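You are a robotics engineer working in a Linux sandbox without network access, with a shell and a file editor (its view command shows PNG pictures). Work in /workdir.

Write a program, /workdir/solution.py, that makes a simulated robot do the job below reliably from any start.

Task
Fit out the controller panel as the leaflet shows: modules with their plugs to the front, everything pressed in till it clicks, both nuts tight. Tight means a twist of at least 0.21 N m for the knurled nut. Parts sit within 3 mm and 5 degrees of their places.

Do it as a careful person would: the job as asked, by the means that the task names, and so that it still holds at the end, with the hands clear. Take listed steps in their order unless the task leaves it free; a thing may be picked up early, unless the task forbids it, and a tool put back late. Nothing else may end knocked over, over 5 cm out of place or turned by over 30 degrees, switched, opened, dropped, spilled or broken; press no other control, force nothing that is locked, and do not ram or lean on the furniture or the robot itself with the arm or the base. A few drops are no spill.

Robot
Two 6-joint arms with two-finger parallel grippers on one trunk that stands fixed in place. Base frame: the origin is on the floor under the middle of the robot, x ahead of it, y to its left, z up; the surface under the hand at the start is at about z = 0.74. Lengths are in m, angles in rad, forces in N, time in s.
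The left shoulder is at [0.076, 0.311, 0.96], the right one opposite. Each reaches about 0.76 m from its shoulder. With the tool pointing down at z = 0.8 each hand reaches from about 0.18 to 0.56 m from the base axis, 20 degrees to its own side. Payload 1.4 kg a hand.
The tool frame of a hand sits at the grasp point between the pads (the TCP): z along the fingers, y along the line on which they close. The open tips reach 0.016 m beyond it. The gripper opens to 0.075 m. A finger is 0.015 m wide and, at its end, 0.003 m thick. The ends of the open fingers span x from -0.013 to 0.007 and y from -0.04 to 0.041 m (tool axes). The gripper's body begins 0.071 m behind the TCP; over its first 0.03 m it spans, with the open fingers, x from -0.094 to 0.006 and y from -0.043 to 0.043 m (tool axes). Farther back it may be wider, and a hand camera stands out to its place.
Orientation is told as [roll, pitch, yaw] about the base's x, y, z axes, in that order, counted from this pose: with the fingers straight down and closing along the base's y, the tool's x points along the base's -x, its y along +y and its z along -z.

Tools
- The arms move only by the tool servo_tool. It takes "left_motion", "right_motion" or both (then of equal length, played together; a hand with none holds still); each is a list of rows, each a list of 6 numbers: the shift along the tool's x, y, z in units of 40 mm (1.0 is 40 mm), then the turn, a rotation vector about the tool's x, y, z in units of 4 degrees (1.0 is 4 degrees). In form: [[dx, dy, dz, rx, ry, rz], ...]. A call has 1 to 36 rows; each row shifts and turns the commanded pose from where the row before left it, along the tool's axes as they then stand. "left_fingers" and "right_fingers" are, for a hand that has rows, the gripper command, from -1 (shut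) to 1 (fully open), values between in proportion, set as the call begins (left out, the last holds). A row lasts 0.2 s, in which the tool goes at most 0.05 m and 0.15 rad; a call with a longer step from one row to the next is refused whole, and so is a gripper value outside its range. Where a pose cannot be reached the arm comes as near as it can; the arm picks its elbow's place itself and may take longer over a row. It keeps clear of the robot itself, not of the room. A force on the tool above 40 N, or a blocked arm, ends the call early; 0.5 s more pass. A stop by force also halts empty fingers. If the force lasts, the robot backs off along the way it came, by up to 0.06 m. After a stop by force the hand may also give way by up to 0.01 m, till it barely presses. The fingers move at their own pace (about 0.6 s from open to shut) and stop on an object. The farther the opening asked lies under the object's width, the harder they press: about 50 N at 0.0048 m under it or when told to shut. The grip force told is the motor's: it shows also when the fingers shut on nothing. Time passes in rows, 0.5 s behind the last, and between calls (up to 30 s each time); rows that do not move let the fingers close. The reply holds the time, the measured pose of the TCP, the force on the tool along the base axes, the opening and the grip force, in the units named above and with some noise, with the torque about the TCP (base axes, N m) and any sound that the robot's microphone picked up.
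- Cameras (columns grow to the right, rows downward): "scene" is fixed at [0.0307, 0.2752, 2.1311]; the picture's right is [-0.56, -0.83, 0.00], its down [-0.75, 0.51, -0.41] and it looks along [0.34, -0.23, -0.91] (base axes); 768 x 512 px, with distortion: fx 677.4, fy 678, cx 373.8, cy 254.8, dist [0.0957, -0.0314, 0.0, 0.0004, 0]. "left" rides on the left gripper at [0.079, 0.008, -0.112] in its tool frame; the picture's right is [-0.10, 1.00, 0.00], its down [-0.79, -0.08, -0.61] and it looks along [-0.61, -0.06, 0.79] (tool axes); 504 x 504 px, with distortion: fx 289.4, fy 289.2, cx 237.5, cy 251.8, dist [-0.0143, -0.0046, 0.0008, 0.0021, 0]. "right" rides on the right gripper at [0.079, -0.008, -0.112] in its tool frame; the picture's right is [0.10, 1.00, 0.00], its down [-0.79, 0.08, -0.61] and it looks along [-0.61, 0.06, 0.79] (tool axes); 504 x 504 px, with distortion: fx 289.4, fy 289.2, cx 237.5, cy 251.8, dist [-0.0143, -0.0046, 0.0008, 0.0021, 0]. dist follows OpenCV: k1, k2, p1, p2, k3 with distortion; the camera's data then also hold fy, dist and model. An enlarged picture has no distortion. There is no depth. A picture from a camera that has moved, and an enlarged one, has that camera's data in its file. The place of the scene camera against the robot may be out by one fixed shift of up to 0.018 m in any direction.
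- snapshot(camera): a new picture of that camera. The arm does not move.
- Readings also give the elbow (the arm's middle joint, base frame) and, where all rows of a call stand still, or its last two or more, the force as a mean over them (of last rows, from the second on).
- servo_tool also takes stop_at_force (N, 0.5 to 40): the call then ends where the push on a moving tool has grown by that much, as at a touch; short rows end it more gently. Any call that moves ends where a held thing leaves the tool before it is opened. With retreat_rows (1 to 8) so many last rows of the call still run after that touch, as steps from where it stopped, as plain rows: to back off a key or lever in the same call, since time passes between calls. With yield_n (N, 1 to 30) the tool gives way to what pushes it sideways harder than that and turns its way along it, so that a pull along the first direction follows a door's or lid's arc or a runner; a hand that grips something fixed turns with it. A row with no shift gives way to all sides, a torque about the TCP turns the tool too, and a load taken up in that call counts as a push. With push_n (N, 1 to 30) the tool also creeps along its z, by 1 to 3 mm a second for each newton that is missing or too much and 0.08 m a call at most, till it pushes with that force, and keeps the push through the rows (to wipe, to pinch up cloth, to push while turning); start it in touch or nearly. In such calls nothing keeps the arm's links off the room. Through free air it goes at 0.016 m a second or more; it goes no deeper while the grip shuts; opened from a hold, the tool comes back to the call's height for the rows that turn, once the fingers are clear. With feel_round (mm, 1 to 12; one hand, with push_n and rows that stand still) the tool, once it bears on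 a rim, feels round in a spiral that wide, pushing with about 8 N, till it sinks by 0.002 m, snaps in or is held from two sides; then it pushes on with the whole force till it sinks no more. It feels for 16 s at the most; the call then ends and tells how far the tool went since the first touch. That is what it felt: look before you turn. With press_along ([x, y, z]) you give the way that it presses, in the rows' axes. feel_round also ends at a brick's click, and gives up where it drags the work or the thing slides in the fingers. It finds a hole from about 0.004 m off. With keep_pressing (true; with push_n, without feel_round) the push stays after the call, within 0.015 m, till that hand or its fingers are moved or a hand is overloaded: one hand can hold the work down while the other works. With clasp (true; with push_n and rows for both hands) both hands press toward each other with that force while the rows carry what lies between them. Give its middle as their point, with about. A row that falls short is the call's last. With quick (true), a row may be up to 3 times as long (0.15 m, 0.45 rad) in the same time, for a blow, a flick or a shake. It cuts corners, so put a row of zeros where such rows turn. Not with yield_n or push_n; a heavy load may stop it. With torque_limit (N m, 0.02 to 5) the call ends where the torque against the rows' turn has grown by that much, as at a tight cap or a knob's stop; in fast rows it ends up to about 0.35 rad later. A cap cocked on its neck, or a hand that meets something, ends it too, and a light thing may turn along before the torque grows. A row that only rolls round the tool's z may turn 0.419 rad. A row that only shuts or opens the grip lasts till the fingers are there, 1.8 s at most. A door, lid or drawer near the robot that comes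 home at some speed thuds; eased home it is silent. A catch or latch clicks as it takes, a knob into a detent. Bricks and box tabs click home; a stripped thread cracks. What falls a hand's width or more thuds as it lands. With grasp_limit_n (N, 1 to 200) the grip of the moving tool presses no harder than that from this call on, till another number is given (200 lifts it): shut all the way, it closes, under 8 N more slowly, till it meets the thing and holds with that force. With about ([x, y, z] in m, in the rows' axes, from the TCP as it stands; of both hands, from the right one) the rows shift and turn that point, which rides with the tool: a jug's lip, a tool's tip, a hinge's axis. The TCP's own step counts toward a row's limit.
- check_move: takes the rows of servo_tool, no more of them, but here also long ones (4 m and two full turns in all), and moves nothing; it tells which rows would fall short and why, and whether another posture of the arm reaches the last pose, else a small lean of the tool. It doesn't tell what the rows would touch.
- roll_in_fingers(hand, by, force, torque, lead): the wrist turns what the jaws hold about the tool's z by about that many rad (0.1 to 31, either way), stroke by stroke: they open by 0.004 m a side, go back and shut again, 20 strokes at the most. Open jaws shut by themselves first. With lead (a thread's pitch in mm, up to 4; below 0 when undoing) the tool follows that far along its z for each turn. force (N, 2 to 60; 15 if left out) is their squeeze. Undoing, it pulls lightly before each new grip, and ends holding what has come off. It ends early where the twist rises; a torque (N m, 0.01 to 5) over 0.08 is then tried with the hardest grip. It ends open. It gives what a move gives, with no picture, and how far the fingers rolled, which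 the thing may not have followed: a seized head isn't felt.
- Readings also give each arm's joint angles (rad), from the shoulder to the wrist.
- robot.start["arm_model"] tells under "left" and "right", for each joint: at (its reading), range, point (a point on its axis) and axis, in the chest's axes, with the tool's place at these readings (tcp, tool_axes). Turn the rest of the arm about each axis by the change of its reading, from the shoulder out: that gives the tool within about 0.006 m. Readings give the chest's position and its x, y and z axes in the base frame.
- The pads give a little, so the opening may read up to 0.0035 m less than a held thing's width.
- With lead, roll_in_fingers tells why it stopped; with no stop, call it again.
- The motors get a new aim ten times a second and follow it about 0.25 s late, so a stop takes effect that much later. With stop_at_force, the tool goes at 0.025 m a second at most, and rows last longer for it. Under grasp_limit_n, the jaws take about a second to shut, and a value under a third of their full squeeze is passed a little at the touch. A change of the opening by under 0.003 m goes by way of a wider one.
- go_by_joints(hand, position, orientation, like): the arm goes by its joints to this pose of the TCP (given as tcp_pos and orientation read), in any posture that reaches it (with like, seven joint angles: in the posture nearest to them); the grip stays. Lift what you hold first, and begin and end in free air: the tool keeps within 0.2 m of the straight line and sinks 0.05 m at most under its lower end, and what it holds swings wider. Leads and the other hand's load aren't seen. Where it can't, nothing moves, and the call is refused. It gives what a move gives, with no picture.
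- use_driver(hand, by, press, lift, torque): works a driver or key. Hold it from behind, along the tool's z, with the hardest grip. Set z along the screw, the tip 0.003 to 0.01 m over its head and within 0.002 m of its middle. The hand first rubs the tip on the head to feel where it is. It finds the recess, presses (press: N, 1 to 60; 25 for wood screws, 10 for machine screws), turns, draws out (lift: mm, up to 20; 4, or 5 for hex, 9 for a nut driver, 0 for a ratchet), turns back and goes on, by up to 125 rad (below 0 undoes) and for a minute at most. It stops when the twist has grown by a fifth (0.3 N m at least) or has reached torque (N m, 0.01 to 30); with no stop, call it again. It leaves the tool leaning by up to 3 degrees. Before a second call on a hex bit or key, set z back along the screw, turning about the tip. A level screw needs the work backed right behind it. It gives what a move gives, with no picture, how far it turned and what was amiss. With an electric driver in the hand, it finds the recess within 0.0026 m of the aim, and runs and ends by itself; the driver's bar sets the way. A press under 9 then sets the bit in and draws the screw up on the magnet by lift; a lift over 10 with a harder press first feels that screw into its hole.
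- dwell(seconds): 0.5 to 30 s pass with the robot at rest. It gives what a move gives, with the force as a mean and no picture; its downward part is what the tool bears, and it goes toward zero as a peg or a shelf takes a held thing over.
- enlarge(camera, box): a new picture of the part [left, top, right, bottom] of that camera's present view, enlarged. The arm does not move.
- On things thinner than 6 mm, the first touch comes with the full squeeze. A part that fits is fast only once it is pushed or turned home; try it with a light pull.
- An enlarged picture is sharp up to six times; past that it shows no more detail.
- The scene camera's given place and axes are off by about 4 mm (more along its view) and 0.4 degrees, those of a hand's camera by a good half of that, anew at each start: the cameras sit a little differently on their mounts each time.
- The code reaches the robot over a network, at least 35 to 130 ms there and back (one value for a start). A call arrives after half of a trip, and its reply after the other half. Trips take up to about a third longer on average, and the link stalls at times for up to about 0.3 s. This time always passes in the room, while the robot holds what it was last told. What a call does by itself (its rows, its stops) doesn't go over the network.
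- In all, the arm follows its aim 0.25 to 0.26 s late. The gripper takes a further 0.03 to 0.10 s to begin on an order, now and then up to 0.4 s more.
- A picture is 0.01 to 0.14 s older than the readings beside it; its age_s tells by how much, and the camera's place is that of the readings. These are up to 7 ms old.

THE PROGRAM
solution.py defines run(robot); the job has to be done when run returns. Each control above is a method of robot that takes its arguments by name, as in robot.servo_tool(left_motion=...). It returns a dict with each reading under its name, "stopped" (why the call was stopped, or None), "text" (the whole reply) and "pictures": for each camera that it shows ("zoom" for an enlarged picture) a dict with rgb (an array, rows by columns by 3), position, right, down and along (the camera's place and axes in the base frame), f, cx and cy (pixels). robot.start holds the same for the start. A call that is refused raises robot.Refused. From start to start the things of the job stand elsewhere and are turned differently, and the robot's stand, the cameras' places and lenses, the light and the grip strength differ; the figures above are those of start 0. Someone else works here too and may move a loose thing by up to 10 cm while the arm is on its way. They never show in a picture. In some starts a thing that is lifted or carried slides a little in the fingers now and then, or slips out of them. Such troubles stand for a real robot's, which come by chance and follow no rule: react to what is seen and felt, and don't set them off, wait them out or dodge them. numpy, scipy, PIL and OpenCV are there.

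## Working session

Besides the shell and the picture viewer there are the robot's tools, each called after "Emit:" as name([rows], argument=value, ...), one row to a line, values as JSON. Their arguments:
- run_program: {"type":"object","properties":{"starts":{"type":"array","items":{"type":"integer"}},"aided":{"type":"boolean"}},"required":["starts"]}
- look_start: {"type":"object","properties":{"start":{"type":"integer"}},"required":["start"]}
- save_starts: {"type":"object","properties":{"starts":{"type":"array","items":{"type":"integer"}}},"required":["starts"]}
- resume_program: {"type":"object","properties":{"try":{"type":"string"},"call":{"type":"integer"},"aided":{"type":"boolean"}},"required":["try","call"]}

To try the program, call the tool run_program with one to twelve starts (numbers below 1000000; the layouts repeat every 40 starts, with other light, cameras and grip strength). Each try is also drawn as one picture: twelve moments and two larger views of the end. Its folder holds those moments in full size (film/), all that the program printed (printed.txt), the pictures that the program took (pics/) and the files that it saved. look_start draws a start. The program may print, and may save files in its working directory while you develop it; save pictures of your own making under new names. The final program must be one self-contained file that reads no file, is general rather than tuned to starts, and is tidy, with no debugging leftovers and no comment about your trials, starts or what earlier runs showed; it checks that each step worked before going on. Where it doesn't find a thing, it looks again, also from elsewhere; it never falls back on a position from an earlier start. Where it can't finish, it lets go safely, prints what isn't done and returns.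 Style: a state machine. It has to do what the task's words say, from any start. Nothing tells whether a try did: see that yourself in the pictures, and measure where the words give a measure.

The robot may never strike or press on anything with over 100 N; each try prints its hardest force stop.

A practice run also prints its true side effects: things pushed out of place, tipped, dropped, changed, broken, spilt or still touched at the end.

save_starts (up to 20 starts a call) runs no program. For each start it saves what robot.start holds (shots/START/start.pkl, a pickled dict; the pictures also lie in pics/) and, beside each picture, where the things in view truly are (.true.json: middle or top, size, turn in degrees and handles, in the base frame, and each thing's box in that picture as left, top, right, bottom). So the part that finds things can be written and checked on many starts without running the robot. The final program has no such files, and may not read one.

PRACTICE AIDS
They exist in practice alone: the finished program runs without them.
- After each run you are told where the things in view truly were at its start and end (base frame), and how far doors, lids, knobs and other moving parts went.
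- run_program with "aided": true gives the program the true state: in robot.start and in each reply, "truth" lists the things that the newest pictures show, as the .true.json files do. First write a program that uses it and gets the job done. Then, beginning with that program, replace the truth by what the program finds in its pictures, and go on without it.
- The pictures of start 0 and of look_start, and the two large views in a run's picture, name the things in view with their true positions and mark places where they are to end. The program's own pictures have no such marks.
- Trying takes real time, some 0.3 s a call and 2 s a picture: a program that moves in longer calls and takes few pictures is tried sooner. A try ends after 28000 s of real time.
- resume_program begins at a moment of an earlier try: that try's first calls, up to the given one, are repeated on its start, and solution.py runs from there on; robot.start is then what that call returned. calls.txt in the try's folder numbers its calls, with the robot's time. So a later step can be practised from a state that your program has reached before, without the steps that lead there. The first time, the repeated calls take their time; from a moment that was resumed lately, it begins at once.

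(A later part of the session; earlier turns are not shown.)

```bash
cd /workdir; cat src/g_plan.py
```

```text
# ---------------------------------------------------------------- planning a move

CAMERA_BERTH = 6


class Terrain:
    """The heights of the things on the table, each grown by a few margins."""

    MARGINS = (0, 2, 5, 12)

    def __init__(self, things):
        heights = np.zeros((np.ptp(WORK_AREA, axis=0) / MM).astype(int), np.uint8)
        solids = [apply(thing.pose, solid[2]) for thing in things if thing.pose is not None
                  for solid in thing.shape.solids]
        for points in sorted(solids, key=lambda points: points[:, 2].max()):
            hull = cv2.convexHull(np.round((points[:, :2] - WORK_AREA[0])[:, ::-1] / MM * 8).astype(np.int32))
            cv2.fillConvexPoly(heights, hull, round((points[:, 2].max() - TABLE_Z) / MM), cv2.LINE_8, 3)
        heights = cv2.erode(heights, np.ones((2, 2)))
        discs = [cv2.getStructuringElement(cv2.MORPH_ELLIPSE, (2 * m + 1, 2 * m + 1)) for m in self.MARGINS]
        self.heights = [cv2.dilate(heights, disc) for disc in discs]

    def crowding(self, poses, points):
        """For each pose, into how many of the margins the points reach."""
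        counts = [np.zeros(0, int)]
        last = np.array(self.heights[0].shape) - 1
        for first in range(0, len(poses), 300):
            some = poses[first:first + 300, :3]
            places = np.float32((some[..., :3] @ points.T + some[..., 3:] - np.r_[WORK_AREA[0], TABLE_Z][:, None]) / MM)
            pose, point = np.nonzero(places[:, 2] < self.heights[0].max() + 6)
            x, y, z = places[pose, :, point].T
            cells = (x + 1).astype(int).clip(0, last[0]), (y + 1).astype(int).clip(0, last[1])
            counts.append(sum(np.bincount(pose[(heights[cells] > 0) & (z < heights[cells] + margin / 3 - 0.3)],
                                          minlength=len(some)) > 0
                              for margin, heights in zip(self.MARGINS, self.heights)))
        return np.concatenate(counts)

    def veiling(self, eyes, points):
        """For each eye, the share of the points that it can't see."""
        rays = points + np.linspace(0.04, 1, 25)[:, None, None] * (eyes[:, None, None] - points)
        x, y, z = np.moveaxis((rays - np.r_[WORK_AREA[0], TABLE_Z]) / MM, -1, 0)
        last = np.array(self.heights[0].shape) - 1
        tops = self.heights[0][(x + 1).astype(int).clip(0, last[0]), (y + 1).astype(int).clip(0, last[1])]
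        return (z < tops - 1.0).any(1).mean(1)


class Grips:
    """Ways to grip a part: the tool's poses in the part's frame before and after the fingers shut."""

    def __init__(self, rows):
        self.rows = rows
        self.entry, self.held = (np.reshape([row[i] for row in rows], (-1, 4, 4)) for i in (0, 1))
        self.span, self.width, self.cost = (np.array([row[i] for row in rows], float) for i in (2, 3, 4))

    def only(self, indices):
        return Grips([self.rows[i] for i in indices])


@functools.lru_cache(maxsize=None)
def grips_of(kind, up, fine=True):
    """The grips on a part that lies with this axis upward; the coarse ones are enough for looking ahead."""
    shape = kind.make(PAINT["grey"])
    rows = []
    for heading in np.arange(0, 360, 90 if kind is not NUT else 15 if fine else 360) * DEG:
        forward = turned_about(np.array(up), heading, np.roll(up, 1))
        endwise = bool(kind.foot) and abs(np.cross(up, forward)[2]) > 0.5
        body = shape.corners if endwise else shape.solids[0][2]
        box = frame((body.min(0) + body.max(0)) / 2, np.c_[forward, np.cross(up, forward), up])
        length, width, height = np.ptp(apply(inv(box), body), axis=0) / MM
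        depths = [depth for depth in kind.depths if depth < height + 6] or [height - 1]
        if width > 65:
            continue
        for lean in [*range(-60, 71, 5), 57.5] if fine else range(-60, 71, 15):
            tool = leaning(0, lean * DEG)
            x, _, z = apply(tool, PAD).T
            for depth in depths if fine else depths[::2]:
                lift = height / 2 - depth - z.min()
                touching = np.abs(z + lift) < height / 2
                for ahead in np.array([0, -0.15, -0.3, 0.15] if fine and kind is not NUT else [0]) * length:
                    forth = ahead - x[touching].mean()
                    area = (touching & (np.abs(x + forth) < length / 2)).sum() * 1.5 ** 2
                    cost = (max(depths) - depth) / 6 + abs(ahead) / 10 + abs(lean - 20) / 40 + max(0, 140 - area) / 60
                    cost += endwise * (1.5 if kind is FUSE else 0.5)
                    for skew in np.array(kind.skews if fine else [0]) / (1 + endwise):
                        span = width / np.cos(skew * DEG) + 1.7 * depth * abs(np.tan(skew * DEG))
                        span = min(span, max(width, 62))
                        entry, held = (box @ shift(ahead) @ yawed(angle) @ shift(forth - ahead, 0, lift) @ tool
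                                       for angle in (skew * DEG, 0))
                        rows.append((entry, held, round(span), round(width), cost + abs(skew) / 12, (heading, lean)))
    return Grips(rows)


class Move:
    """One hand takes a part with a grip and brings it to a target, which is its seat or a stand on the table."""

    def __init__(self, hand, grip, target, cost):
        self.hand, self.grip, self.target, self.cost = hand, grip, target, cost
        self.entry, self.held, self.span, self.width = grip[:4]

    @property
    def skew(self):
        return np.linalg.norm(gap(self.entry, self.held)[3:])


def strain(hand, poses, openings, terrain, least_slack=0.05):
    """How awkward each tool pose is; endless where it is out of reach or the gripper would hit something."""
    openings = np.broadcast_to(openings, poses.shape[:-2])
    slack = np.minimum(hand.slack(poses), hand.slack(raised(poses, 40 * MM)) + 0.03)
    cost = np.where(slack > least_slack, 8 * np.maximum(0.25 - slack, 0), np.inf)
    for opening in np.unique(openings[np.isfinite(cost)]):
        these = np.isfinite(cost) & (openings == opening)
        lowest = (poses[these][:, 2, :3] @ gripper_shape(round(opening)).corners.T).min(1) + poses[these][:, 2, 3]
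        cost[these] += np.where(lowest < TABLE_Z, np.inf, 0)
        these &= np.isfinite(cost)
        crowding = terrain.crowding(poses[these], gripper_shape(round(opening), berth=CAMERA_BERTH).skin)
        cost[these] += np.array([0, 0.2, 0.8, 2, np.inf])[crowding]
    return cost


def lenient_strain(hand, poses, openings, terrain):
    """The strain, where poses that are only just out of bounds may be taken at a price."""
    return np.minimum(strain(hand, poses, openings, terrain),
                      4 + strain(hand, raised(poses, 3 * MM), openings - 3, terrain, 0.01))


def with_blindness(costs, hand, poses, part, pose, terrain):
    """The costs of tool poses, raised where the hand's camera would have a poor view of the part at a pose."""
    corners = apply(pose, part.shape.solids[0][2])
    corners = corners[::max(1, len(corners) // 8)]
    these = np.isfinite(costs)
    eyes = (poses[these] @ hand.mount)[:, :3, 3]
    hidden = terrain.veiling(eyes, np.vstack([corners, (corners + corners.mean(0)) / 2]))
    costs[these] += 1.5 * hidden + 6 * hidden ** 4
    return costs


def seats_of(part):
    """The poses in which the hand may leave a part at its place, with what each costs."""
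    if part.kind is NUT:
        return np.array([part.goal @ shift(z=NUT.catch) @ yawed(yaw * DEG) for yaw in range(0, 360, 15)]), np.zeros(24)
    seats = [(np.eye(4), 0)]
    if part.kind is MODULE:
        seats += [(shift(z=6) @ frame(R=turn([roll * DEG, 0, 0])), abs(roll) / 3) for roll in (-4.5, 4.5, 6)]
    else:
        seats += [(shift(z=8), 0.3), (shift(z=12), 2)] if part.kind is BAR else [(shift(z=2.5), 1.5)]
        seats += [(seat @ yawed(np.pi), cost) for seat, cost in seats]
    return np.array([part.goal @ seat for seat, _ in seats]), np.array([cost for _, cost in seats])


def seating_cost(hand, part, held, widths, terrain, judge=strain):
    """For each seat and each grip, how awkward it is to leave the part there. A nut's top has to be in view."""
    seats, costs = seats_of(part)
    poses = seats[:, None] @ held
    unseen = (part.kind is NUT) & (poses[..., 2, 2] > -np.cos(44 * DEG))
    costs = np.where(unseen, np.inf, judge(hand, poses, widths + 2, terrain) + costs[:, None])
    return seats, with_blindness(costs, hand, raised(poses, 5 * MM), part, raised(seats[0], 5 * MM), terrain)


def stands_for(points, turns, terrain):
    """Poses on the free table near the robot for a thing with these points, turned these ways."""
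    stands = [frame((x, y, TABLE_Z - (points @ R.T)[:, 2].min()), turn(UP * yaw * DEG) @ R)
              for R in turns for x in (0.36, 0.43) for y in np.linspace(-0.24, 0.24, 5) for yaw in range(0, 360, 30)]
    stands = np.reshape(stands, (-1, 4, 4))
    return stands[terrain.crowding(stands, points[::4]) == 0]


class Planner:
    """Finds the next move that brings a part nearer to its seat, among the other things as they lie."""

    def __init__(self, hands, part, things, failures):
        self.hands, self.part, self.failures = hands, part, failures
        self.terrain = Terrain([thing for thing in things if thing is not part])
        self.known_stands = {}

    def takes(self, hand, grips):
        """What each grip costs on the part as it lies; more where one like it has come to nothing."""
        poses = self.part.footing @ grips.entry
        costs = grips.cost + strain(hand, poses, grips.span + 8, self.terrain)
        for move in self.failures:
            costs += (move.hand is hand) * ((grips.entry * move.entry)[:, :3, :3].sum((1, 2)) > 1 + 2 * np.cos(0.3))
        return with_blindness(costs, hand, raised(poses, 25 * MM), self.part, self.part.pose, self.terrain)

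    def to_seat(self):
        """The best move straight to the seat, if there is one."""
        moves = []
        for hand in self.hands:
            grips = grips_of(self.part.kind, upward_axis(self.part.pose))
            seats, _ = seats_of(self.part)
            grips = grips.only(np.flatnonzero((hand.slack(seats[:, None] @ grips.held) > 0.05).any(0)))
            taking = self.takes(hand, grips)
            grips, taking = grips.only(np.flatnonzero(np.isfinite(taking))), taking[np.isfinite(taking)]
            seats, seating = seating_cost(hand, self.part, grips.held, grips.width, self.terrain)
            moves.append(self.cheapest(hand, grips, seats, taking + seating))
        return min(filter(None, moves), key=lambda move: move.cost, default=None)

    @staticmethod
    def cheapest(hand, grips, targets, costs):
        if not np.isfinite(costs).any():
            return None
        target, grip = np.unravel_index(costs.argmin(), costs.shape)
        return Move(hand, grips.rows[grip], targets[target], costs.min())

    def stands(self, any_way):
        """The stands, and for each what the way on from there to the seat costs."""
        if any_way in self.known_stands:
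            return self.known_stands[any_way]
        turns = [(0, 0, 0)] if self.part.kind is not FUSE else []
        if any_way and self.part.kind.foot:
            turns += [(90, 0, 0), (-90, 0, 0), (0, 90, 0), (0, -90, 0)]
        stands = stands_for(self.part.shape.skin, [turn(np.array(rotvec) * DEG) for rotvec in turns], self.terrain)
        grips = Grips([row for up in {upward_axis(stand) for stand in stands}
                       for row in grips_of(self.part.kind, up, False).rows])
        onward = np.full(len(stands), np.inf)
        links = [(grips.cost + strain(hand, stands[:, None] @ grips.held, grips.span + 8, self.terrain),
                  seating_cost(hand, self.part, grips.held, grips.width, self.terrain)[1].min(0))
                 for hand in self.hands]
        for _ in range(3):
            for handling, seating in links:
                rest = np.minimum(seating, 5 + (handling + onward[:, None]).min(0, initial=np.inf))
                onward = np.minimum(onward, (handling + rest).min(1, initial=np.inf))
        self.known_stands[any_way] = stands, onward
        return stands, onward

    def to_stand(self, any_way):
        """The best move to a stand from which the part can go on, if there is one."""
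        stands, onward = self.stands(any_way)
        stands, onward = stands[np.isfinite(onward)], onward[np.isfinite(onward)]
        moves = []
        for hand in self.hands:
            grips = grips_of(self.part.kind, upward_axis(self.part.pose))
            taking = self.takes(hand, grips)
            best = {grips.rows[i][5]: i for i in np.argsort(-taking) if np.isfinite(taking[i])}
            grips, taking = grips.only(best.values()), taking[list(best.values())]
            leaving = strain(hand, stands[:, None] @ grips.held, grips.span + 8, self.terrain)
            moves.append(self.cheapest(hand, grips, stands, 4 + taking + leaving + 0.7 * onward[:, None]))
        return min(filter(None, moves), key=lambda move: move.cost, default=None)

    def move_aside(self):
        return self.to_stand(False) or self.to_stand(True)

    def next_move(self):
        return self.to_seat() or self.move_aside()

    def hindrance(self, move):
        """What a move that was planned among other things costs among these."""
        leaving = strain(move.hand, (move.target @ move.held)[None], move.width + 2, self.terrain)
        return (self.takes(move.hand, Grips([move.grip])) + leaving)[0]

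    @staticmethod
    def present_grip(hand):
        held, width = inv(hand.hold), round(hand.opening + 1)
        return Grips([(held, held, width, width, 0.0)])

    def load_to_seat(self, hand):
        """The best move to the seat for the part as it lies in the fingers, if there is one."""
        grips = self.present_grip(hand)
        seats, costs = seating_cost(hand, self.part, grips.held, grips.width, self.terrain, lenient_strain)
        return self.cheapest(hand, grips, seats, costs)

    def load_to_stand(self, hand):
        """The best move to a stand for the part as it lies in the fingers, if there is one."""
        grips = self.present_grip(hand)
        for any_way, limit in ((False, np.inf), (True, np.inf), (True, 50)):
            stands, onward = self.stands(any_way)
            leaving = lenient_strain(hand, stands[:, None] @ grips.held, grips.width + 8, self.terrain)
            move = self.cheapest(hand, grips, stands, leaving + np.minimum(onward, limit)[:, None])
            if move is not None:
                return move
        return None

    def load_to_table(self, hand):
        """The best move to a free spot for the part as it hangs, till it or the fingers touch the table."""
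        grips = self.present_grip(hand)
        points = np.vstack([self.part.shape.skin, apply(grips.held[0], gripper_shape(round(grips.width[0] + 8)).corners)])
        spots = stands_for(points, [(hand.pose @ hand.hold)[:3, :3]], self.terrain)
        poses = raised(spots, 1 * MM)[:, None] @ grips.held
        return self.cheapest(hand, grips, spots, lenient_strain(hand, poses, grips.width + 8, self.terrain))


class Drag:
    """A stroke with the shut fingertips that leaves the bar easier to grip.
    Where it lies flat it is pulled nearer by a hole; where it leans or stands on edge it is pushed over."""

    def __init__(self, hands, bar, things, in_vain):
        self.bar, self.origin = bar, bar.pose
        self.hooked = tilt_of(bar.pose) < ASLANT
        terrain = Terrain([thing for thing in things if thing is not bar])
        slides_off = self.hooked and not bar.on_table
        self.obstacles = Terrain([thing for thing in things
                                  if thing is not bar and not (slides_off and thing.name == "rest")])
        options = []
        for hand in hands:
            for spot, way, cost in self.pulls(hand) if self.hooked else self.pushes():
                cost += 2 * sum(np.linalg.norm(apply(tug.origin, tug.spot) - spot) < 25 * MM
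                                and unit(tug.way) @ unit(way) > 0.8 for tug in in_vain)
                outward = spot - hand.chain.points[1]
                tools = np.array([self.tip_down(np.arctan2(outward[1], outward[0]), lean * DEG, roll * DEG)
                                  for lean in np.arange(40, 61, 2.5) for roll in (0, -60, 60)])
                path = np.array([frame(spot + share * way) @ tools for share in np.linspace(0, 1, 6)])
                costs = strain(hand, path, 0, terrain).max(0) + np.abs(tools[:, 2, 1]) + 10 * np.linalg.norm(outward)
                options.append((cost + costs.min(), hand, apply(inv(bar.pose), spot), way, tools[costs.argmin()]))
        self.cost, self.hand, self.spot, self.way, self.tool = min(options, key=lambda option: option[0])

    def crowding(self, poses):
        return np.array([0, 0.1, 0.3, 0.6, 2.5])[self.obstacles.crowding(poses, self.bar.shape.skin)].max()

    def pulls(self, hand):
        """Where to hook the bar and the way to pull it, with what that costs."""
        for side, veer, length in itertools.product((-1, 1), range(-45, 46, 15), (50, 75, 100)):
            hole = np.array([side * BAR_HOLE, 0, BAR.height - 3]) * MM
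            spot = apply(self.bar.pose, hole)
            inward = unit((hand.chain.points[1] - spot) * (1, 1, 0))
            way = turned_about(UP, veer * DEG, inward) * length * MM
            yield spot - 2 * MM * unit(way), way, self.crowding(self.trail(hole, way)) - 40 * way @ inward

    def pushes(self):
        """Where to begin a push on the bar's upper edge and the way to push, with what that costs."""
        bar = self.bar
        along, top = bar.pose[:3, 0], apply(bar.pose, bar.shape.corners)[:, 2].max()
        for side, station in itertools.product((-1, 1), range(-60, 61, 20)):
            across = side * unit(np.cross(UP, along))
            if across @ bar.pose[:3, 2] * bar.pose[2, 2] > -0.15:
                width = np.ptp(apply(bar.pose, bar.shape.corners) @ across)
                spot = bar.middle + station * MM * along - across * (width / 2 + 10 * MM)
                fallen = frame((*(bar.middle + 15 * MM * across)[:2], TABLE_Z)) @ yawed(yaw_of(bar.pose))
                yield np.r_[spot[:2], top - 6.5 * MM], 26 * MM * across, abs(station) / 40 + self.crowding(fallen[None])

    @staticmethod
    def tip_down(heading, lean, roll):
        """The tool's pose about the lowest corner of its shut fingertips."""
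        tool = leaning(heading, lean) @ yawed(roll)
        return shift(*-apply(tool, FINGER_TIP + (0, 2.9 * np.sign(-tool[2, 1].round(3)), 0))) @ tool

    def trail(self, hole, way):
        """The bar's poses as it trails behind the hole."""
        poses = [self.bar.footing]
        for _ in range(5):
            spot, tail = apply(poses[-1], [hole, hole * (-0.55, 0, 1)])
            swing = angle_about(UP, spot - tail, spot + way / 5 - tail)
            poses.append(nudged(poses[-1], np.r_[way / 5, UP * swing], spot))
        return np.array(poses[1:])

    def start(self, height):
        return frame(apply(self.bar.pose, self.spot) + height * MM * UP) @ self.tool

    def run(self):
        hand, spot = self.hand, apply(self.bar.pose, self.spot)
        shares = np.r_[0, 0, np.linspace(0, 1, 16), 1, 1, 1]
        postures = hand.solve(np.array([frame(share * self.way) @ self.start(0) for share in shares]))
        down = np.minimum(np.minimum(3 + 3 * np.arange(21), 8), 2 + 2 * np.arange(21)[::-1]) * self.hooked
        forces = np.outer(down, -UP) + np.outer(down * (0 < shares) / 2, unit(self.way))
        with contextlib.suppress(Blocked):
            hand.send(hand.aims_for(postures) + [hand.bend(q, force, spot + share * self.way)
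                                                 for q, force, share in zip(postures, forces, shares)])
        hand.relax()
        self.bar.pose = frame(self.way / 2) @ self.bar.pose
```

```bash
cd /workdir; cat src/c_parts.py src/f_find.py
```

```text
# ---------------------------------------------------------------- the things of the job (mm)

PAINT = {
    "grey": (115, 122, 128), "white": (215, 218, 218), "yellow": (200, 175, 40), "blue": (45, 90, 185),
    "red": (175, 50, 48), "orange": (220, 125, 45), "teal": (40, 150, 158), "green": (60, 155, 72),
    "black": (46, 47, 50), "socket": (75, 72, 72), "plate": (185, 180, 165), "steel": (155, 158, 155),
    "tin": (156, 158, 155), "brass": (182, 143, 47), "mirror": (0, 0, 0),
}

# The panel's frame lies in the middle of its plate, on the table, with x pointing away from the robot.
BAYS = [(43.5, 62.0 - 31.0 * i, 16.0) for i in range(5)]
RELAY_SOCKETS = [(-46.6, 96.0 - 30.0 * i, 19.4) for i in range(4)]
FUSE_HOLDERS = [(-46.6, -72.0 - 26.0 * i, 21.4) for i in range(3)]
STUDS = [(-46.6, 128.0), (-46.6, -26.0)]
STUD_SHOULDER = 54.1
STUD_TOP = 79.0
BAR_HOLE = 77.0
MODULE_SOCKET = -12.6


def panel_shape():
    shape = Shape().box((7.4, 79.2), around(0, 83.8), (3, BAYS[0][2]), PAINT["black"])
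    shape.box(around(1, 84), around(0, 154), (0, 3), PAINT["plate"], creases=False)
    for x, y, z in BAYS:
        shape.opening(rectangle(around(x, 23.1), around(y, 11.25)), z, PAINT["black"])
    for x, y, z in RELAY_SOCKETS:
        shape.box(around(x, 22.9), around(y, 12.9), (3, z), PAINT["socket"])
        for side in (-1, 1):
            shape.opening(rectangle(around(x, 9.05), around(y + side * 6.5, 1.12)), z, PAINT["socket"])
    for x, y, z in FUSE_HOLDERS:
        shape.box(around(x, 19.8), around(y, 7.9), (3, z), PAINT["black"])
        for side in (-1, 1):
            shape.opening(rectangle(around(x + side * 7.95, 4.2), around(y, 0.92)), z, PAINT["black"])
    for side in (-1, 1):
        shape.box((21.1, 65.1), sorted((side * 101.0, side * 125.4)), (3, 29.5), PAINT["steel"])
        shape.box((21.1, 65.1), sorted((side * 125.4, side * 137.6)), (3, 29.5), PAINT["blue"])
    for x, y in STUDS:
        shape.prism(polygon(x, y, 7, 6), 3, STUD_SHOULDER, PAINT["steel"])
        shape.prism(polygon(x, y, 4, 16), STUD_SHOULDER, STUD_TOP, PAINT["steel"], smooth=True, creases=False)
    return shape


def module_shape(paint):
    shape = Shape().box(around(0, 28), around(0, 14), (10, 64), paint, radius=1.0)
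    shape.box(around(0, 22), around(0, 11), (0, 10), PAINT["black"])
    return shape.opening(rectangle(around(MODULE_SOCKET, 9.6), around(0, 6.25)), 64, paint)


def plug_shape(paint):
    shape = Shape().box(around(0, 12), around(0, 9), (6, 21.8), paint, radius=1.0)
    return shape.box(around(0, 8), around(0, 6), (0, 6), PAINT["black"])


def relay_shape(paint):
    shape = Shape().box(around(0, 14), around(0, 11), (8.6, 40), paint, radius=1.3)
    shape.box(around(0, 14), around(0, 11), (6, 8.6), PAINT["black"])
    for side in (-1, 1):
        shape.box(around(0, 8), around(side * 6.5, 0.8), (0, 6), None)
    return shape


def fuse_shape(paint):
    shape = Shape().box(around(0, 14.5), around(0, 4.5), (11, 32), paint, radius=1.1)
    for side in (-1, 1):
        shape.box(around(side * 7.9, 3.9), around(0, 0.8), (0, 11), None)
    return shape


def bar_shape(paint):
    shape = Shape().box(around(0, 91), around(0, 11), (0, 8), paint)
    for side in (-1, 1):
        rim = polygon(side * BAR_HOLE, 0, 4.6, 12)
        shape.opening(rim, 8, paint).opening(rim[::-1], 0, paint, -UP)
    return shape


def nut_shape(paint):
    shape = Shape().prism(polygon(0, 0, 12.85, 24), 7, 15.1, paint, smooth=True)
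    shape.prism(polygon(0, 0, 13.85, 24), 5.05, 14.2, paint, smooth=True, creases=False, flanks=PAINT["mirror"])
    shape.prism(polygon(0, 0, 8, 12), 0, 7, paint, smooth=True, creases=False)
    return shape.opening(polygon(0, 0, 4.4, 12), 15.1, paint)


def rack_shape(length, height):
    shape = Shape().box(around(0, 20), around(0, length / 2), (0, height), PAINT["black"])
    for side in (-1, 1):
        shape.box(around(0, 7), sorted((side * length / 2, side * (length / 2 + 11))), (0, 3), PAINT["black"])
    return shape


def rest_shape():
    shape = Shape().box(around(0, 6), around(0, 41), (0, 3), PAINT["black"])
    for side in (-1, 1):
        shape.box(around(0, 20), around(side * 45, 4), (0, 10), PAINT["black"])
    return shape


@dataclasses.dataclass(frozen=True)
class Kind:
    """A sort of part. Its frame lies under its middle."""

    name: str
    make: object
    height: float
    foot: float  # how far it reaches into its socket
    touch: float  # how far above its seat it first meets the panel
    catch: float  # how far above its seat it stays till it is pressed or screwed home
    period: float  # the turn after which it looks the same
    depths: tuple  # how far under its top the fingertips may go
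    skews: tuple = (0,)  # by how many degrees the fingers may come down askew and turn it as they shut


MODULE = Kind("module", module_shape, 64, 10, 10, 4, 2 * np.pi, (20, 17, 14), (0, -20, 20))
PLUG = Kind("plug", plug_shape, 22, 6, 6, 4, np.pi, (13.5, 11))
RELAY = Kind("relay", relay_shape, 40, 5.6, 6, 4, np.pi, (20, 17, 14, 11))
FUSE = Kind("fuse", fuse_shape, 32, 11, 11, 4, np.pi, (17, 14, 7.5))
BAR = Kind("bar", bar_shape, 8, 0, STUD_TOP - STUD_SHOULDER, 0, np.pi, (13, 10, 6.5), (0, -15, 15, -30, 30, -45, 45))
NUT = Kind("nut", nut_shape, 15.1, 0, STUD_TOP - STUD_SHOULDER - BAR.height, 7, 0, (13, 8))


@functools.lru_cache(maxsize=None)
def lookalikes(kind):
    """The turns of a part after which its body looks much the same; the first is none at all."""
    body = kind.make(PAINT["grey"]).solids[0][2]
    size, flips = np.ptp(body, axis=0), [np.eye(3)]
    for R in Rotation.create_group("O").as_matrix().round() if kind.foot else ():
        known = any(np.allclose(R @ turn(UP * yaw), flip, atol=0.01) for flip in flips for yaw in (0, kind.period))
        if not known and np.abs(np.log(np.abs(R) @ size / size)).max() < 0.43:
            flips.append(R)
    if kind is BAR:
        flips += [turn([roll * DEG, 0, 0]) for roll in (-30, 30, 90)]
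    return [frame(body.mean(0) - R @ body.mean(0), R) for R in flips]


class Thing:
    """Something on the table, with its pose and the doubt about that pose as far as they are known."""

    def __init__(self, name, shape, loose=False):
        self.name, self.shape, self.loose = name, shape, loose
        self.pose = self.doubt = None

    def lies(self, pose, doubt=None):
        self.pose, self.doubt = pose, doubt
        return self


class Part(Thing):
    """A part to be fitted, with its seat in the panel's frame."""

    def __init__(self, kind, colour, panel, x, y, rim, yaw=0.0):
        super().__init__(f"{colour} {kind.name}", kind.make(PAINT[colour]), True)
        self.kind, self.colour, self.panel = kind, colour, panel
        self.seat = shift(x, y, rim - kind.foot) @ yawed(yaw)

    def lies(self, pose, doubt=None):
        """Notes where it is; the bar is the same either side up."""
        if self.kind is BAR and pose is not None and pose[2, 2] < 0:
            pose = pose @ shift(z=BAR.height) @ frame(R=TOOL_DOWN)
        return super().lies(pose, doubt)

    @property
    def goal(self):
        return self.panel.pose @ self.seat

    @property
    def middle(self):
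        return apply(self.pose, self.shape.solids[0][2].mean(0))

    @property
    def footing(self):
        """Its pose as it would be if it lay level. The bar keeps its slope where it lies up on something."""
        righting = turn_between(self.pose[:3, :3] @ upward_axis(self.pose), UP)
        level = nudged(self.pose, np.r_[0, 0, 0, righting], self.middle)
        low, level_low = (apply(pose, self.shape.corners)[:, 2].min() for pose in (self.pose, level))
        if self.kind is not BAR:
            return raised(level, max(low, TABLE_Z) - level_low)
        if level_low < TABLE_Z + 4.5 * MM:
            return raised(level, TABLE_Z - level_low)
        along = self.pose[:3, 0]
        return nudged(self.pose, np.r_[0, 0, 0, along * (along @ righting)], self.middle)

    @property
    def on_table(self):
        return apply(self.footing, self.shape.solids[0][2])[:, 2].min() < TABLE_Z + 4.5 * MM

    @property
    def started(self):
        """Whether it stands in its socket or on its stud, be it home or not."""
        off = self.off_seat(self.pose)
        return (np.abs(off[:2]).max() < 4 * MM and off[2] < 0.93 * self.kind.touch * MM
                and np.linalg.norm(off[3:]) < 12 * DEG)

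    def nearest_seat(self, pose):
        """The seat, turned as near to a pose as the part's symmetry lets it be."""
        yaw = yaw_of(inv(self.goal) @ pose)
        return self.goal @ yawed(yaw - (wrapped(yaw, self.kind.period) if self.kind.period else 0))

    def off_seat(self, pose):
        return gap(self.nearest_seat(pose), pose)


def parts_list(panel):
    """The parts in the leaflet's order."""
    colours = ("grey", "white", "yellow", "blue", "red")
    modules = [Part(MODULE, colour, panel, *bay) for colour, bay in zip(colours, BAYS)]
    plugs = [Part(PLUG, colour, panel, x + MODULE_SOCKET, y, z - MODULE.foot + MODULE.height)
             for colour, (x, y, z) in zip(colours, BAYS)]
    relays = [Part(RELAY, colour, panel, *socket)
              for colour, socket in zip(("orange", "teal", "teal", "orange"), RELAY_SOCKETS)]
    fuses = [Part(FUSE, colour, panel, *holder) for colour, holder in zip(("yellow", "green", "red"), FUSE_HOLDERS)]
    bar = Part(BAR, "tin", panel, *np.mean(STUDS, 0), STUD_SHOULDER, np.pi / 2)
    nuts = [Part(NUT, "brass", panel, *stud, STUD_SHOULDER + BAR.height) for stud in STUDS]
    return modules + plugs + relays + fuses + [bar] + nuts


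# ---------------------------------------------------------------- the gripper (mm, in the tool's frame)

FINGER_TIP = np.array([7.0, 0.0, 16.0])
PAD = np.array([(x, 0, z) for x in np.arange(-23, 7.1, 1.5) for z in np.arange(-14, 16.1, 1.5)
                if x > max(-15 + 0.91 * (z - 3.7), -15 + 0.6 * (z - 3.7))])


@functools.lru_cache(maxsize=None)
def gripper_shape(opening, camera=True, berth=0):
    """The gripper at an opening in whole millimetres, with or without its camera, which may be given a berth."""
    shape = Shape()
    knee = [(7.2, 0, -11.3), (7.2, 7.5, -11.3), (-24, 0, -11.3), (-24, 7.5, -11.3)]
    tip = [(7, 0, 16), (7, 2.9, 16), (-3.8, 0, 16), (-3.8, 2.9, 16), (-15, 0, 3.7), (-15, 5, 3.7)]
    root = [(7.2, 0, -66), (7.2, 26, -66), (7.2, 26, -55), (-42, 0, -40), (-75, 0, -66), (-75, 26, -66)]
    for side, piece in itertools.product((-1, 1), (tip + knee, knee + root)):
        shape.hull([(x, side * (y + opening / 2), z) for x, y, z in piece])
    shape.box((-94, 8), around(0, 45), (-101, -64), None)
    shape.box((-80, -8), around(0, 36), (-190, -101), None)
    if not camera:
        return shape
    shape.box((-8, 70), around(0, 12), (-135, -105), None)
    cube = np.array(list(itertools.product(around(0, 14 + berth), around(0, 22 + berth), around(-12, 14 + berth))))
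    return shape.hull(cube @ turn([0, -37.6 * DEG, 0]).T + (79, 0, -112))


def finger_edges(opening):
    """Those edges of the two fingers that the hand's camera sees."""
    shape = Shape()
    outline = np.array([(-41.6, 0, -40), (-14.9, 0, 3.7), (-3.75, 0, 15.8), (7, 0, 16), (7, 2.84, 16),
                        (7.2, 7.5, -11.3), (7.2, 25.7, -55)]) * MM
    for side in (-1, 1):
        line = (outline + (0, opening / 2, 0)) * (1, side, 1)
        for i, ends in enumerate(zip(line, line[1:])):
            face = (0, -side, 0) if i < 3 else (1, 0, 0)
            shape.edge(*ends[::-side], face, face, PAINT["black"], 0, True)
    return shape


# ---------------------------------------------------------------- searching the table

WORK_AREA = np.array([[0.17, -0.62], [0.92, 0.62]])
MAT_HUE = 165.0
HUES = {"red": (1, 15), "orange": (26, 10), "yellow": (49, 14), "green": (128, 20), "teal": (186, 11),
        "blue": (221, 20), "mat": (MAT_HUE, 12)}
TINTS = ["dark", "pale", *HUES]


def tints(rgb, mat_hue=MAT_HUE, mat_level=110.0):
    """How much each pixel looks like each tint, judged against the mat's hue and brightness."""
    hue, vivid, value = np.moveaxis(cv2.cvtColor(np.asarray(rgb, np.float32), cv2.COLOR_RGB2HSV), -1, 0)
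    hue = hue - (mat_hue - MAT_HUE) * ramp(np.abs(hue - mat_hue), 60, 30)
    level = value / mat_level
    vivid = ramp(vivid, 0.3, 0.45) * ramp(level, 0.15, 0.3)
    maps = [(1 - vivid) * ramp(level, 0.95, 0.65), (1 - vivid) * ramp(level, 0.5, 0.75)]
    maps += [vivid / (1 + (wrapped(hue - middle, 360) / width) ** 6) for middle, width in HUES.values()]
    return np.array(maps, np.float32)


@functools.lru_cache(maxsize=None)
def tint_of(colour):
    return int(tints([[colour]]).argmax())


class Overview(Picture):
    """Pictures taken from one spot, redrawn as one view straight down on the work area."""

    def __init__(self, pictures, pixel=0.8 * MM):
        eye = pictures[0].eye
        columns, rows = ((WORK_AREA[1] - WORK_AREA[0]) / pixel).astype(int)[::-1]
        cy, cx = (WORK_AREA[1] - eye[:2]) / pixel
        super().__init__({"rgb": np.zeros((rows, columns, 3)), "position": eye, "right": (0, -1, 0), "down": (-1, 0, 0),
                          "along": (0, 0, -1), "f": (eye[2] - TABLE_Z) / pixel, "cx": cx, "cy": cy})
        self.cell = 2 * pixel
        grid = np.mgrid[:rows, :columns].transpose(1, 2, 0)
        points = np.dstack([WORK_AREA[1] - grid * pixel, np.full((rows, columns), TABLE_Z)]).astype(np.float32)
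        shown = np.zeros((rows, columns), bool)
        for picture in pictures:
            pixels = picture.project(points)
            inside = picture.inside(pixels, 1)
            colours = picture.sample(pixels[inside])
            both = shown[inside]
            self.rgb[inside] = colours * (self.rgb[inside][both].mean() / colours[both].mean() if both.any() else 1)
            shown |= inside
        small = cv2.resize(self.rgb, (columns // 2, rows // 2), interpolation=cv2.INTER_AREA)
        hue, vivid, value = np.moveaxis(cv2.cvtColor(small, cv2.COLOR_RGB2HSV), -1, 0)
        mat = (vivid > 0.4) & (np.abs(hue - MAT_HUE) < 22) & (value > 20)
        if not mat.any():
            mat = value > 0
        near = cv2.GaussianBlur(np.dstack([value * mat, mat]).astype(np.float32), (0, 0), 30)
        level = (near[..., 0] + 0.02 * np.median(value[mat])) / (near[..., 1] + 0.02)
        self.tints = tints(small, np.median(hue[mat]), level) * shown[:rows // 2 * 2:2, :columns // 2 * 2:2]

    def lightness(self, shape, pose):
        """How bright the top of a shape's first solid is."""
        corners = apply(pose, shape.solids[0][2])
        top = corners[np.argsort(-corners[:, 2])[:4]]
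        points = (top.mean(0) + np.linspace(0.3, 0.85, 4)[:, None, None] * (top - top.mean(0))).reshape(-1, 3)
        return np.median(self.sample(self.project(points)).mean(1))

    def cells(self, points):
        """Where the points lie in the maps of the tints."""
        return self.project(points) / 2 - 0.25

    def point_at(self, cell, height):
        ray = self.rays(2 * np.asarray(cell, float) + 0.5)[0]
        return self.eye + ray * (TABLE_Z + height - self.eye[2]) / ray[2]

    def draw(self, bodies, corner=(0, 0), size=None):
        """The tint that the shapes would show in each cell, or -1."""
        drawing = np.full(self.tints.shape[1:] if size is None else size[::-1], -1, np.int8)
        solids = [(apply(pose, solid[2]), paint) for shape, pose in bodies
                  for solid, paint in zip(shape.solids, shape.paints) if paint is not None]
        for points, paint in sorted(solids, key=lambda solid: solid[0][:, 2].max()):
            hull = cv2.convexHull(np.round((self.cells(points).clip(-2000, 2000) - corner) * 8).astype(np.int32))
            cv2.fillConvexPoly(drawing, hull, tint_of(paint), cv2.LINE_8, 3)
        return drawing


def resting_poses(thing):
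    """The ways in which a thing can lie on the table, as poses around the spot under its first solid."""
    attitudes = [((0, 0, 0), thing.kind.period if thing.loose else 2 * np.pi)]
    if thing.loose and thing.kind is BAR:
        attitudes += [((31 * DEG, 0, 0), 2 * np.pi), ((np.pi / 2, 0, 0), np.pi)]
    elif thing.loose and thing.kind.foot:
        attitudes += [((np.pi / 2, 0, 0), 2 * np.pi), ((0, np.pi / 2, 0), 2 * np.pi)]
    step = min(20 * DEG, 14 * MM / np.linalg.norm(thing.shape.corners[:, :2], axis=1).max())
    poses = []
    for rotvec, period in attitudes:
        middle = turn(rotvec) @ thing.shape.solids[0][2].mean(0)
        lying = frame(-np.r_[middle[:2], (thing.shape.corners @ turn(rotvec).T)[:, 2].min()], turn(rotvec))
        poses += [yawed(yaw) @ lying for yaw in np.linspace(0, period, max(1, round(period / step)), endpoint=False)]
    return poses


def likely_poses(view, thing, known):
    """Blob by blob, the poses at which the thing would best explain the colours that no known thing explains."""
    shape = thing.shape
    explained = view.draw([(other.shape, other.pose) for other in known])
    free = {tint: view.tints[tint] * (1 - cv2.dilate((explained == tint).astype(np.uint8), np.ones((3, 3))))
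            for tint in dict.fromkeys(tint_of(paint) for paint in shape.paints if paint is not None)}
    if thing.loose and TINTS.index("pale") in free:
        pale = free[TINTS.index("pale")]
        sheets = cv2.morphologyEx(np.uint8(ndimage.binary_fill_holes(pale > 0.4)), cv2.MORPH_OPEN, np.ones((40, 40)))
        pale *= 1 - cv2.dilate(sheets, np.ones((7, 7)))
    width = np.median(np.ptp(shape.solids[0][2], axis=0)) / view.cell
    main = next(iter(free.values()))
    blobs = cv2.GaussianBlur(main, (0, 0), 0.3 * width) - cv2.GaussianBlur(main, (0, 0), 0.8 * width)
    peaks = np.argwhere((blobs == ndimage.maximum_filter(blobs, int(width))) & (blobs > 0.06))
    border = int(4 * np.ptp(shape.corners, axis=0).max() / view.cell) + 20
    free = {tint: np.pad(values, border) for tint, values in free.items()}
    for peak in sorted(peaks, key=lambda peak: -blobs[tuple(peak)])[:16]:
        found = []
        for resting in resting_poses(thing):
            height = apply(resting, shape.solids[0][2])[:, 2].mean()
            spot = view.point_at(peak[::-1], height)
            pose = frame((*spot[:2], TABLE_Z)) @ resting
            cells = view.cells(apply(pose, shape.corners))
            corner, size = cells.min(0).astype(int) - 4, np.ptp(cells, axis=0).astype(int) + 10
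            leeway = size.max() // 2 - 4
            if size.max() + leeway > border:
                continue
            (left, top), (right, bottom) = corner - leeway + border, corner + size + leeway + border
            stamp = view.draw([(shape, pose)], corner, size)
            ring = cv2.dilate((stamp >= 0).astype(np.uint8), np.ones((7, 7))) > (stamp >= 0)
            score = sum(cv2.matchTemplate(values[top:bottom, left:right],
                                          np.float32((stamp == tint) / (stamp >= 0).sum() - 0.8 * ring / ring.sum()),
                                          cv2.TM_CCORR) for tint, values in free.items())
            _, fill, _, slide = cv2.minMaxLoc(score)
            found.append((fill, frame(view.point_at(peak[::-1] + slide - leeway, height) - spot) @ pose))
        yield [entry for entry in sorted(found, key=lambda entry: -entry[0])[:4] if entry[0] > 0.25]


def bar_support(pose, rests):
    """The bar lies on the table, flat or on edge, or on both blocks of its rest or on one, or it leans on them."""
    axes, tilt = yawed(yaw_of(pose))[:3, :3], tilt_of(pose)
    line = apply(pose, np.outer(np.linspace(-88, 88, 60), (MM, 0, 0)))
    near = not rests
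    for rest in rests:
        line = apply(inv(rest.pose), line)
        borne = np.array([rest.shape.top_under(point) > 5 * MM for point in line])
        if borne[:28].any() and borne[32:].any() and tilt < 0.1:
            return 10 * MM, doubt_of((10, 8, 1), (3, 1, 6), axes), 1.0
        near = (np.abs(line[:, :2]) < (35 * MM, 60 * MM)).all(1).any()
    if 0.1 < tilt < 1.2:
        return 0.0, doubt_of((10, 8, 1), (2, 1, 6), axes), 1.0 if near else 0.8
    if tilt < 0.1 and near:
        return 5 * MM, doubt_of((10, 8, 5), (2, 3, 6), axes), 1.0
    return 0.0, doubt_of((10, 8, 0.5), (1, 0.5, 6), axes), 1.0


def support(thing, pose, known):
    """How far a resting pose has to be lifted onto what lies under it, the doubt about it then, and its odds."""
    if not thing.loose:
        return 0.0, doubt_of((8, 8, 0.3), (0.2, 0.2, 6)), 1.0
    if thing.kind is BAR:
        return bar_support(pose, [other for other in known if other.name == "rest"])
    middle = apply(pose, thing.shape.corners.mean(0))
    for other in known:
        top = other.shape.top_under(apply(inv(other.pose), middle))
        if not other.loose and top > 0:
            own_rack = other.name == f"{thing.kind.name} rack"
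            if own_rack and tilt_of(pose) < 0.1:
                return top - thing.kind.foot * MM, doubt_of((8, 8, 0.5), (0.7, 0.7, 8)), 1.0
            return top, doubt_of((8, 8, 5), (12, 12, 12)), 0.7 if own_rack else 0.87
    return 0.0, doubt_of((8, 8, 0.5), (0.7, 0.7, 12)), 1.0


def search(view, thing, known):
    """Looks for a thing all over a view; gives the best fit, with its score lowered where colours don't fit."""
    others = [(other.shape, other.pose, -0.5 * MM) for other in known]
    best = Fit(None)
    for poses in likely_poses(view, thing, known):
        for fill, pose in poses:
            height, doubt, odds = support(thing, pose, known)
            ray = view.eye - pose[:3, 3]
            pose = frame(ray * height / ray[2]) @ pose
            fit = fit_pose([view], thing.shape, pose, doubt, others, (7, 4, 3))
            fit.score *= odds * min(1.0, 0.4 + fill) * (0.8 + 0.2 * fill)
            best = fit if fit.score > best.score else best
        if best.score > 0.85:
            break
    return best
```

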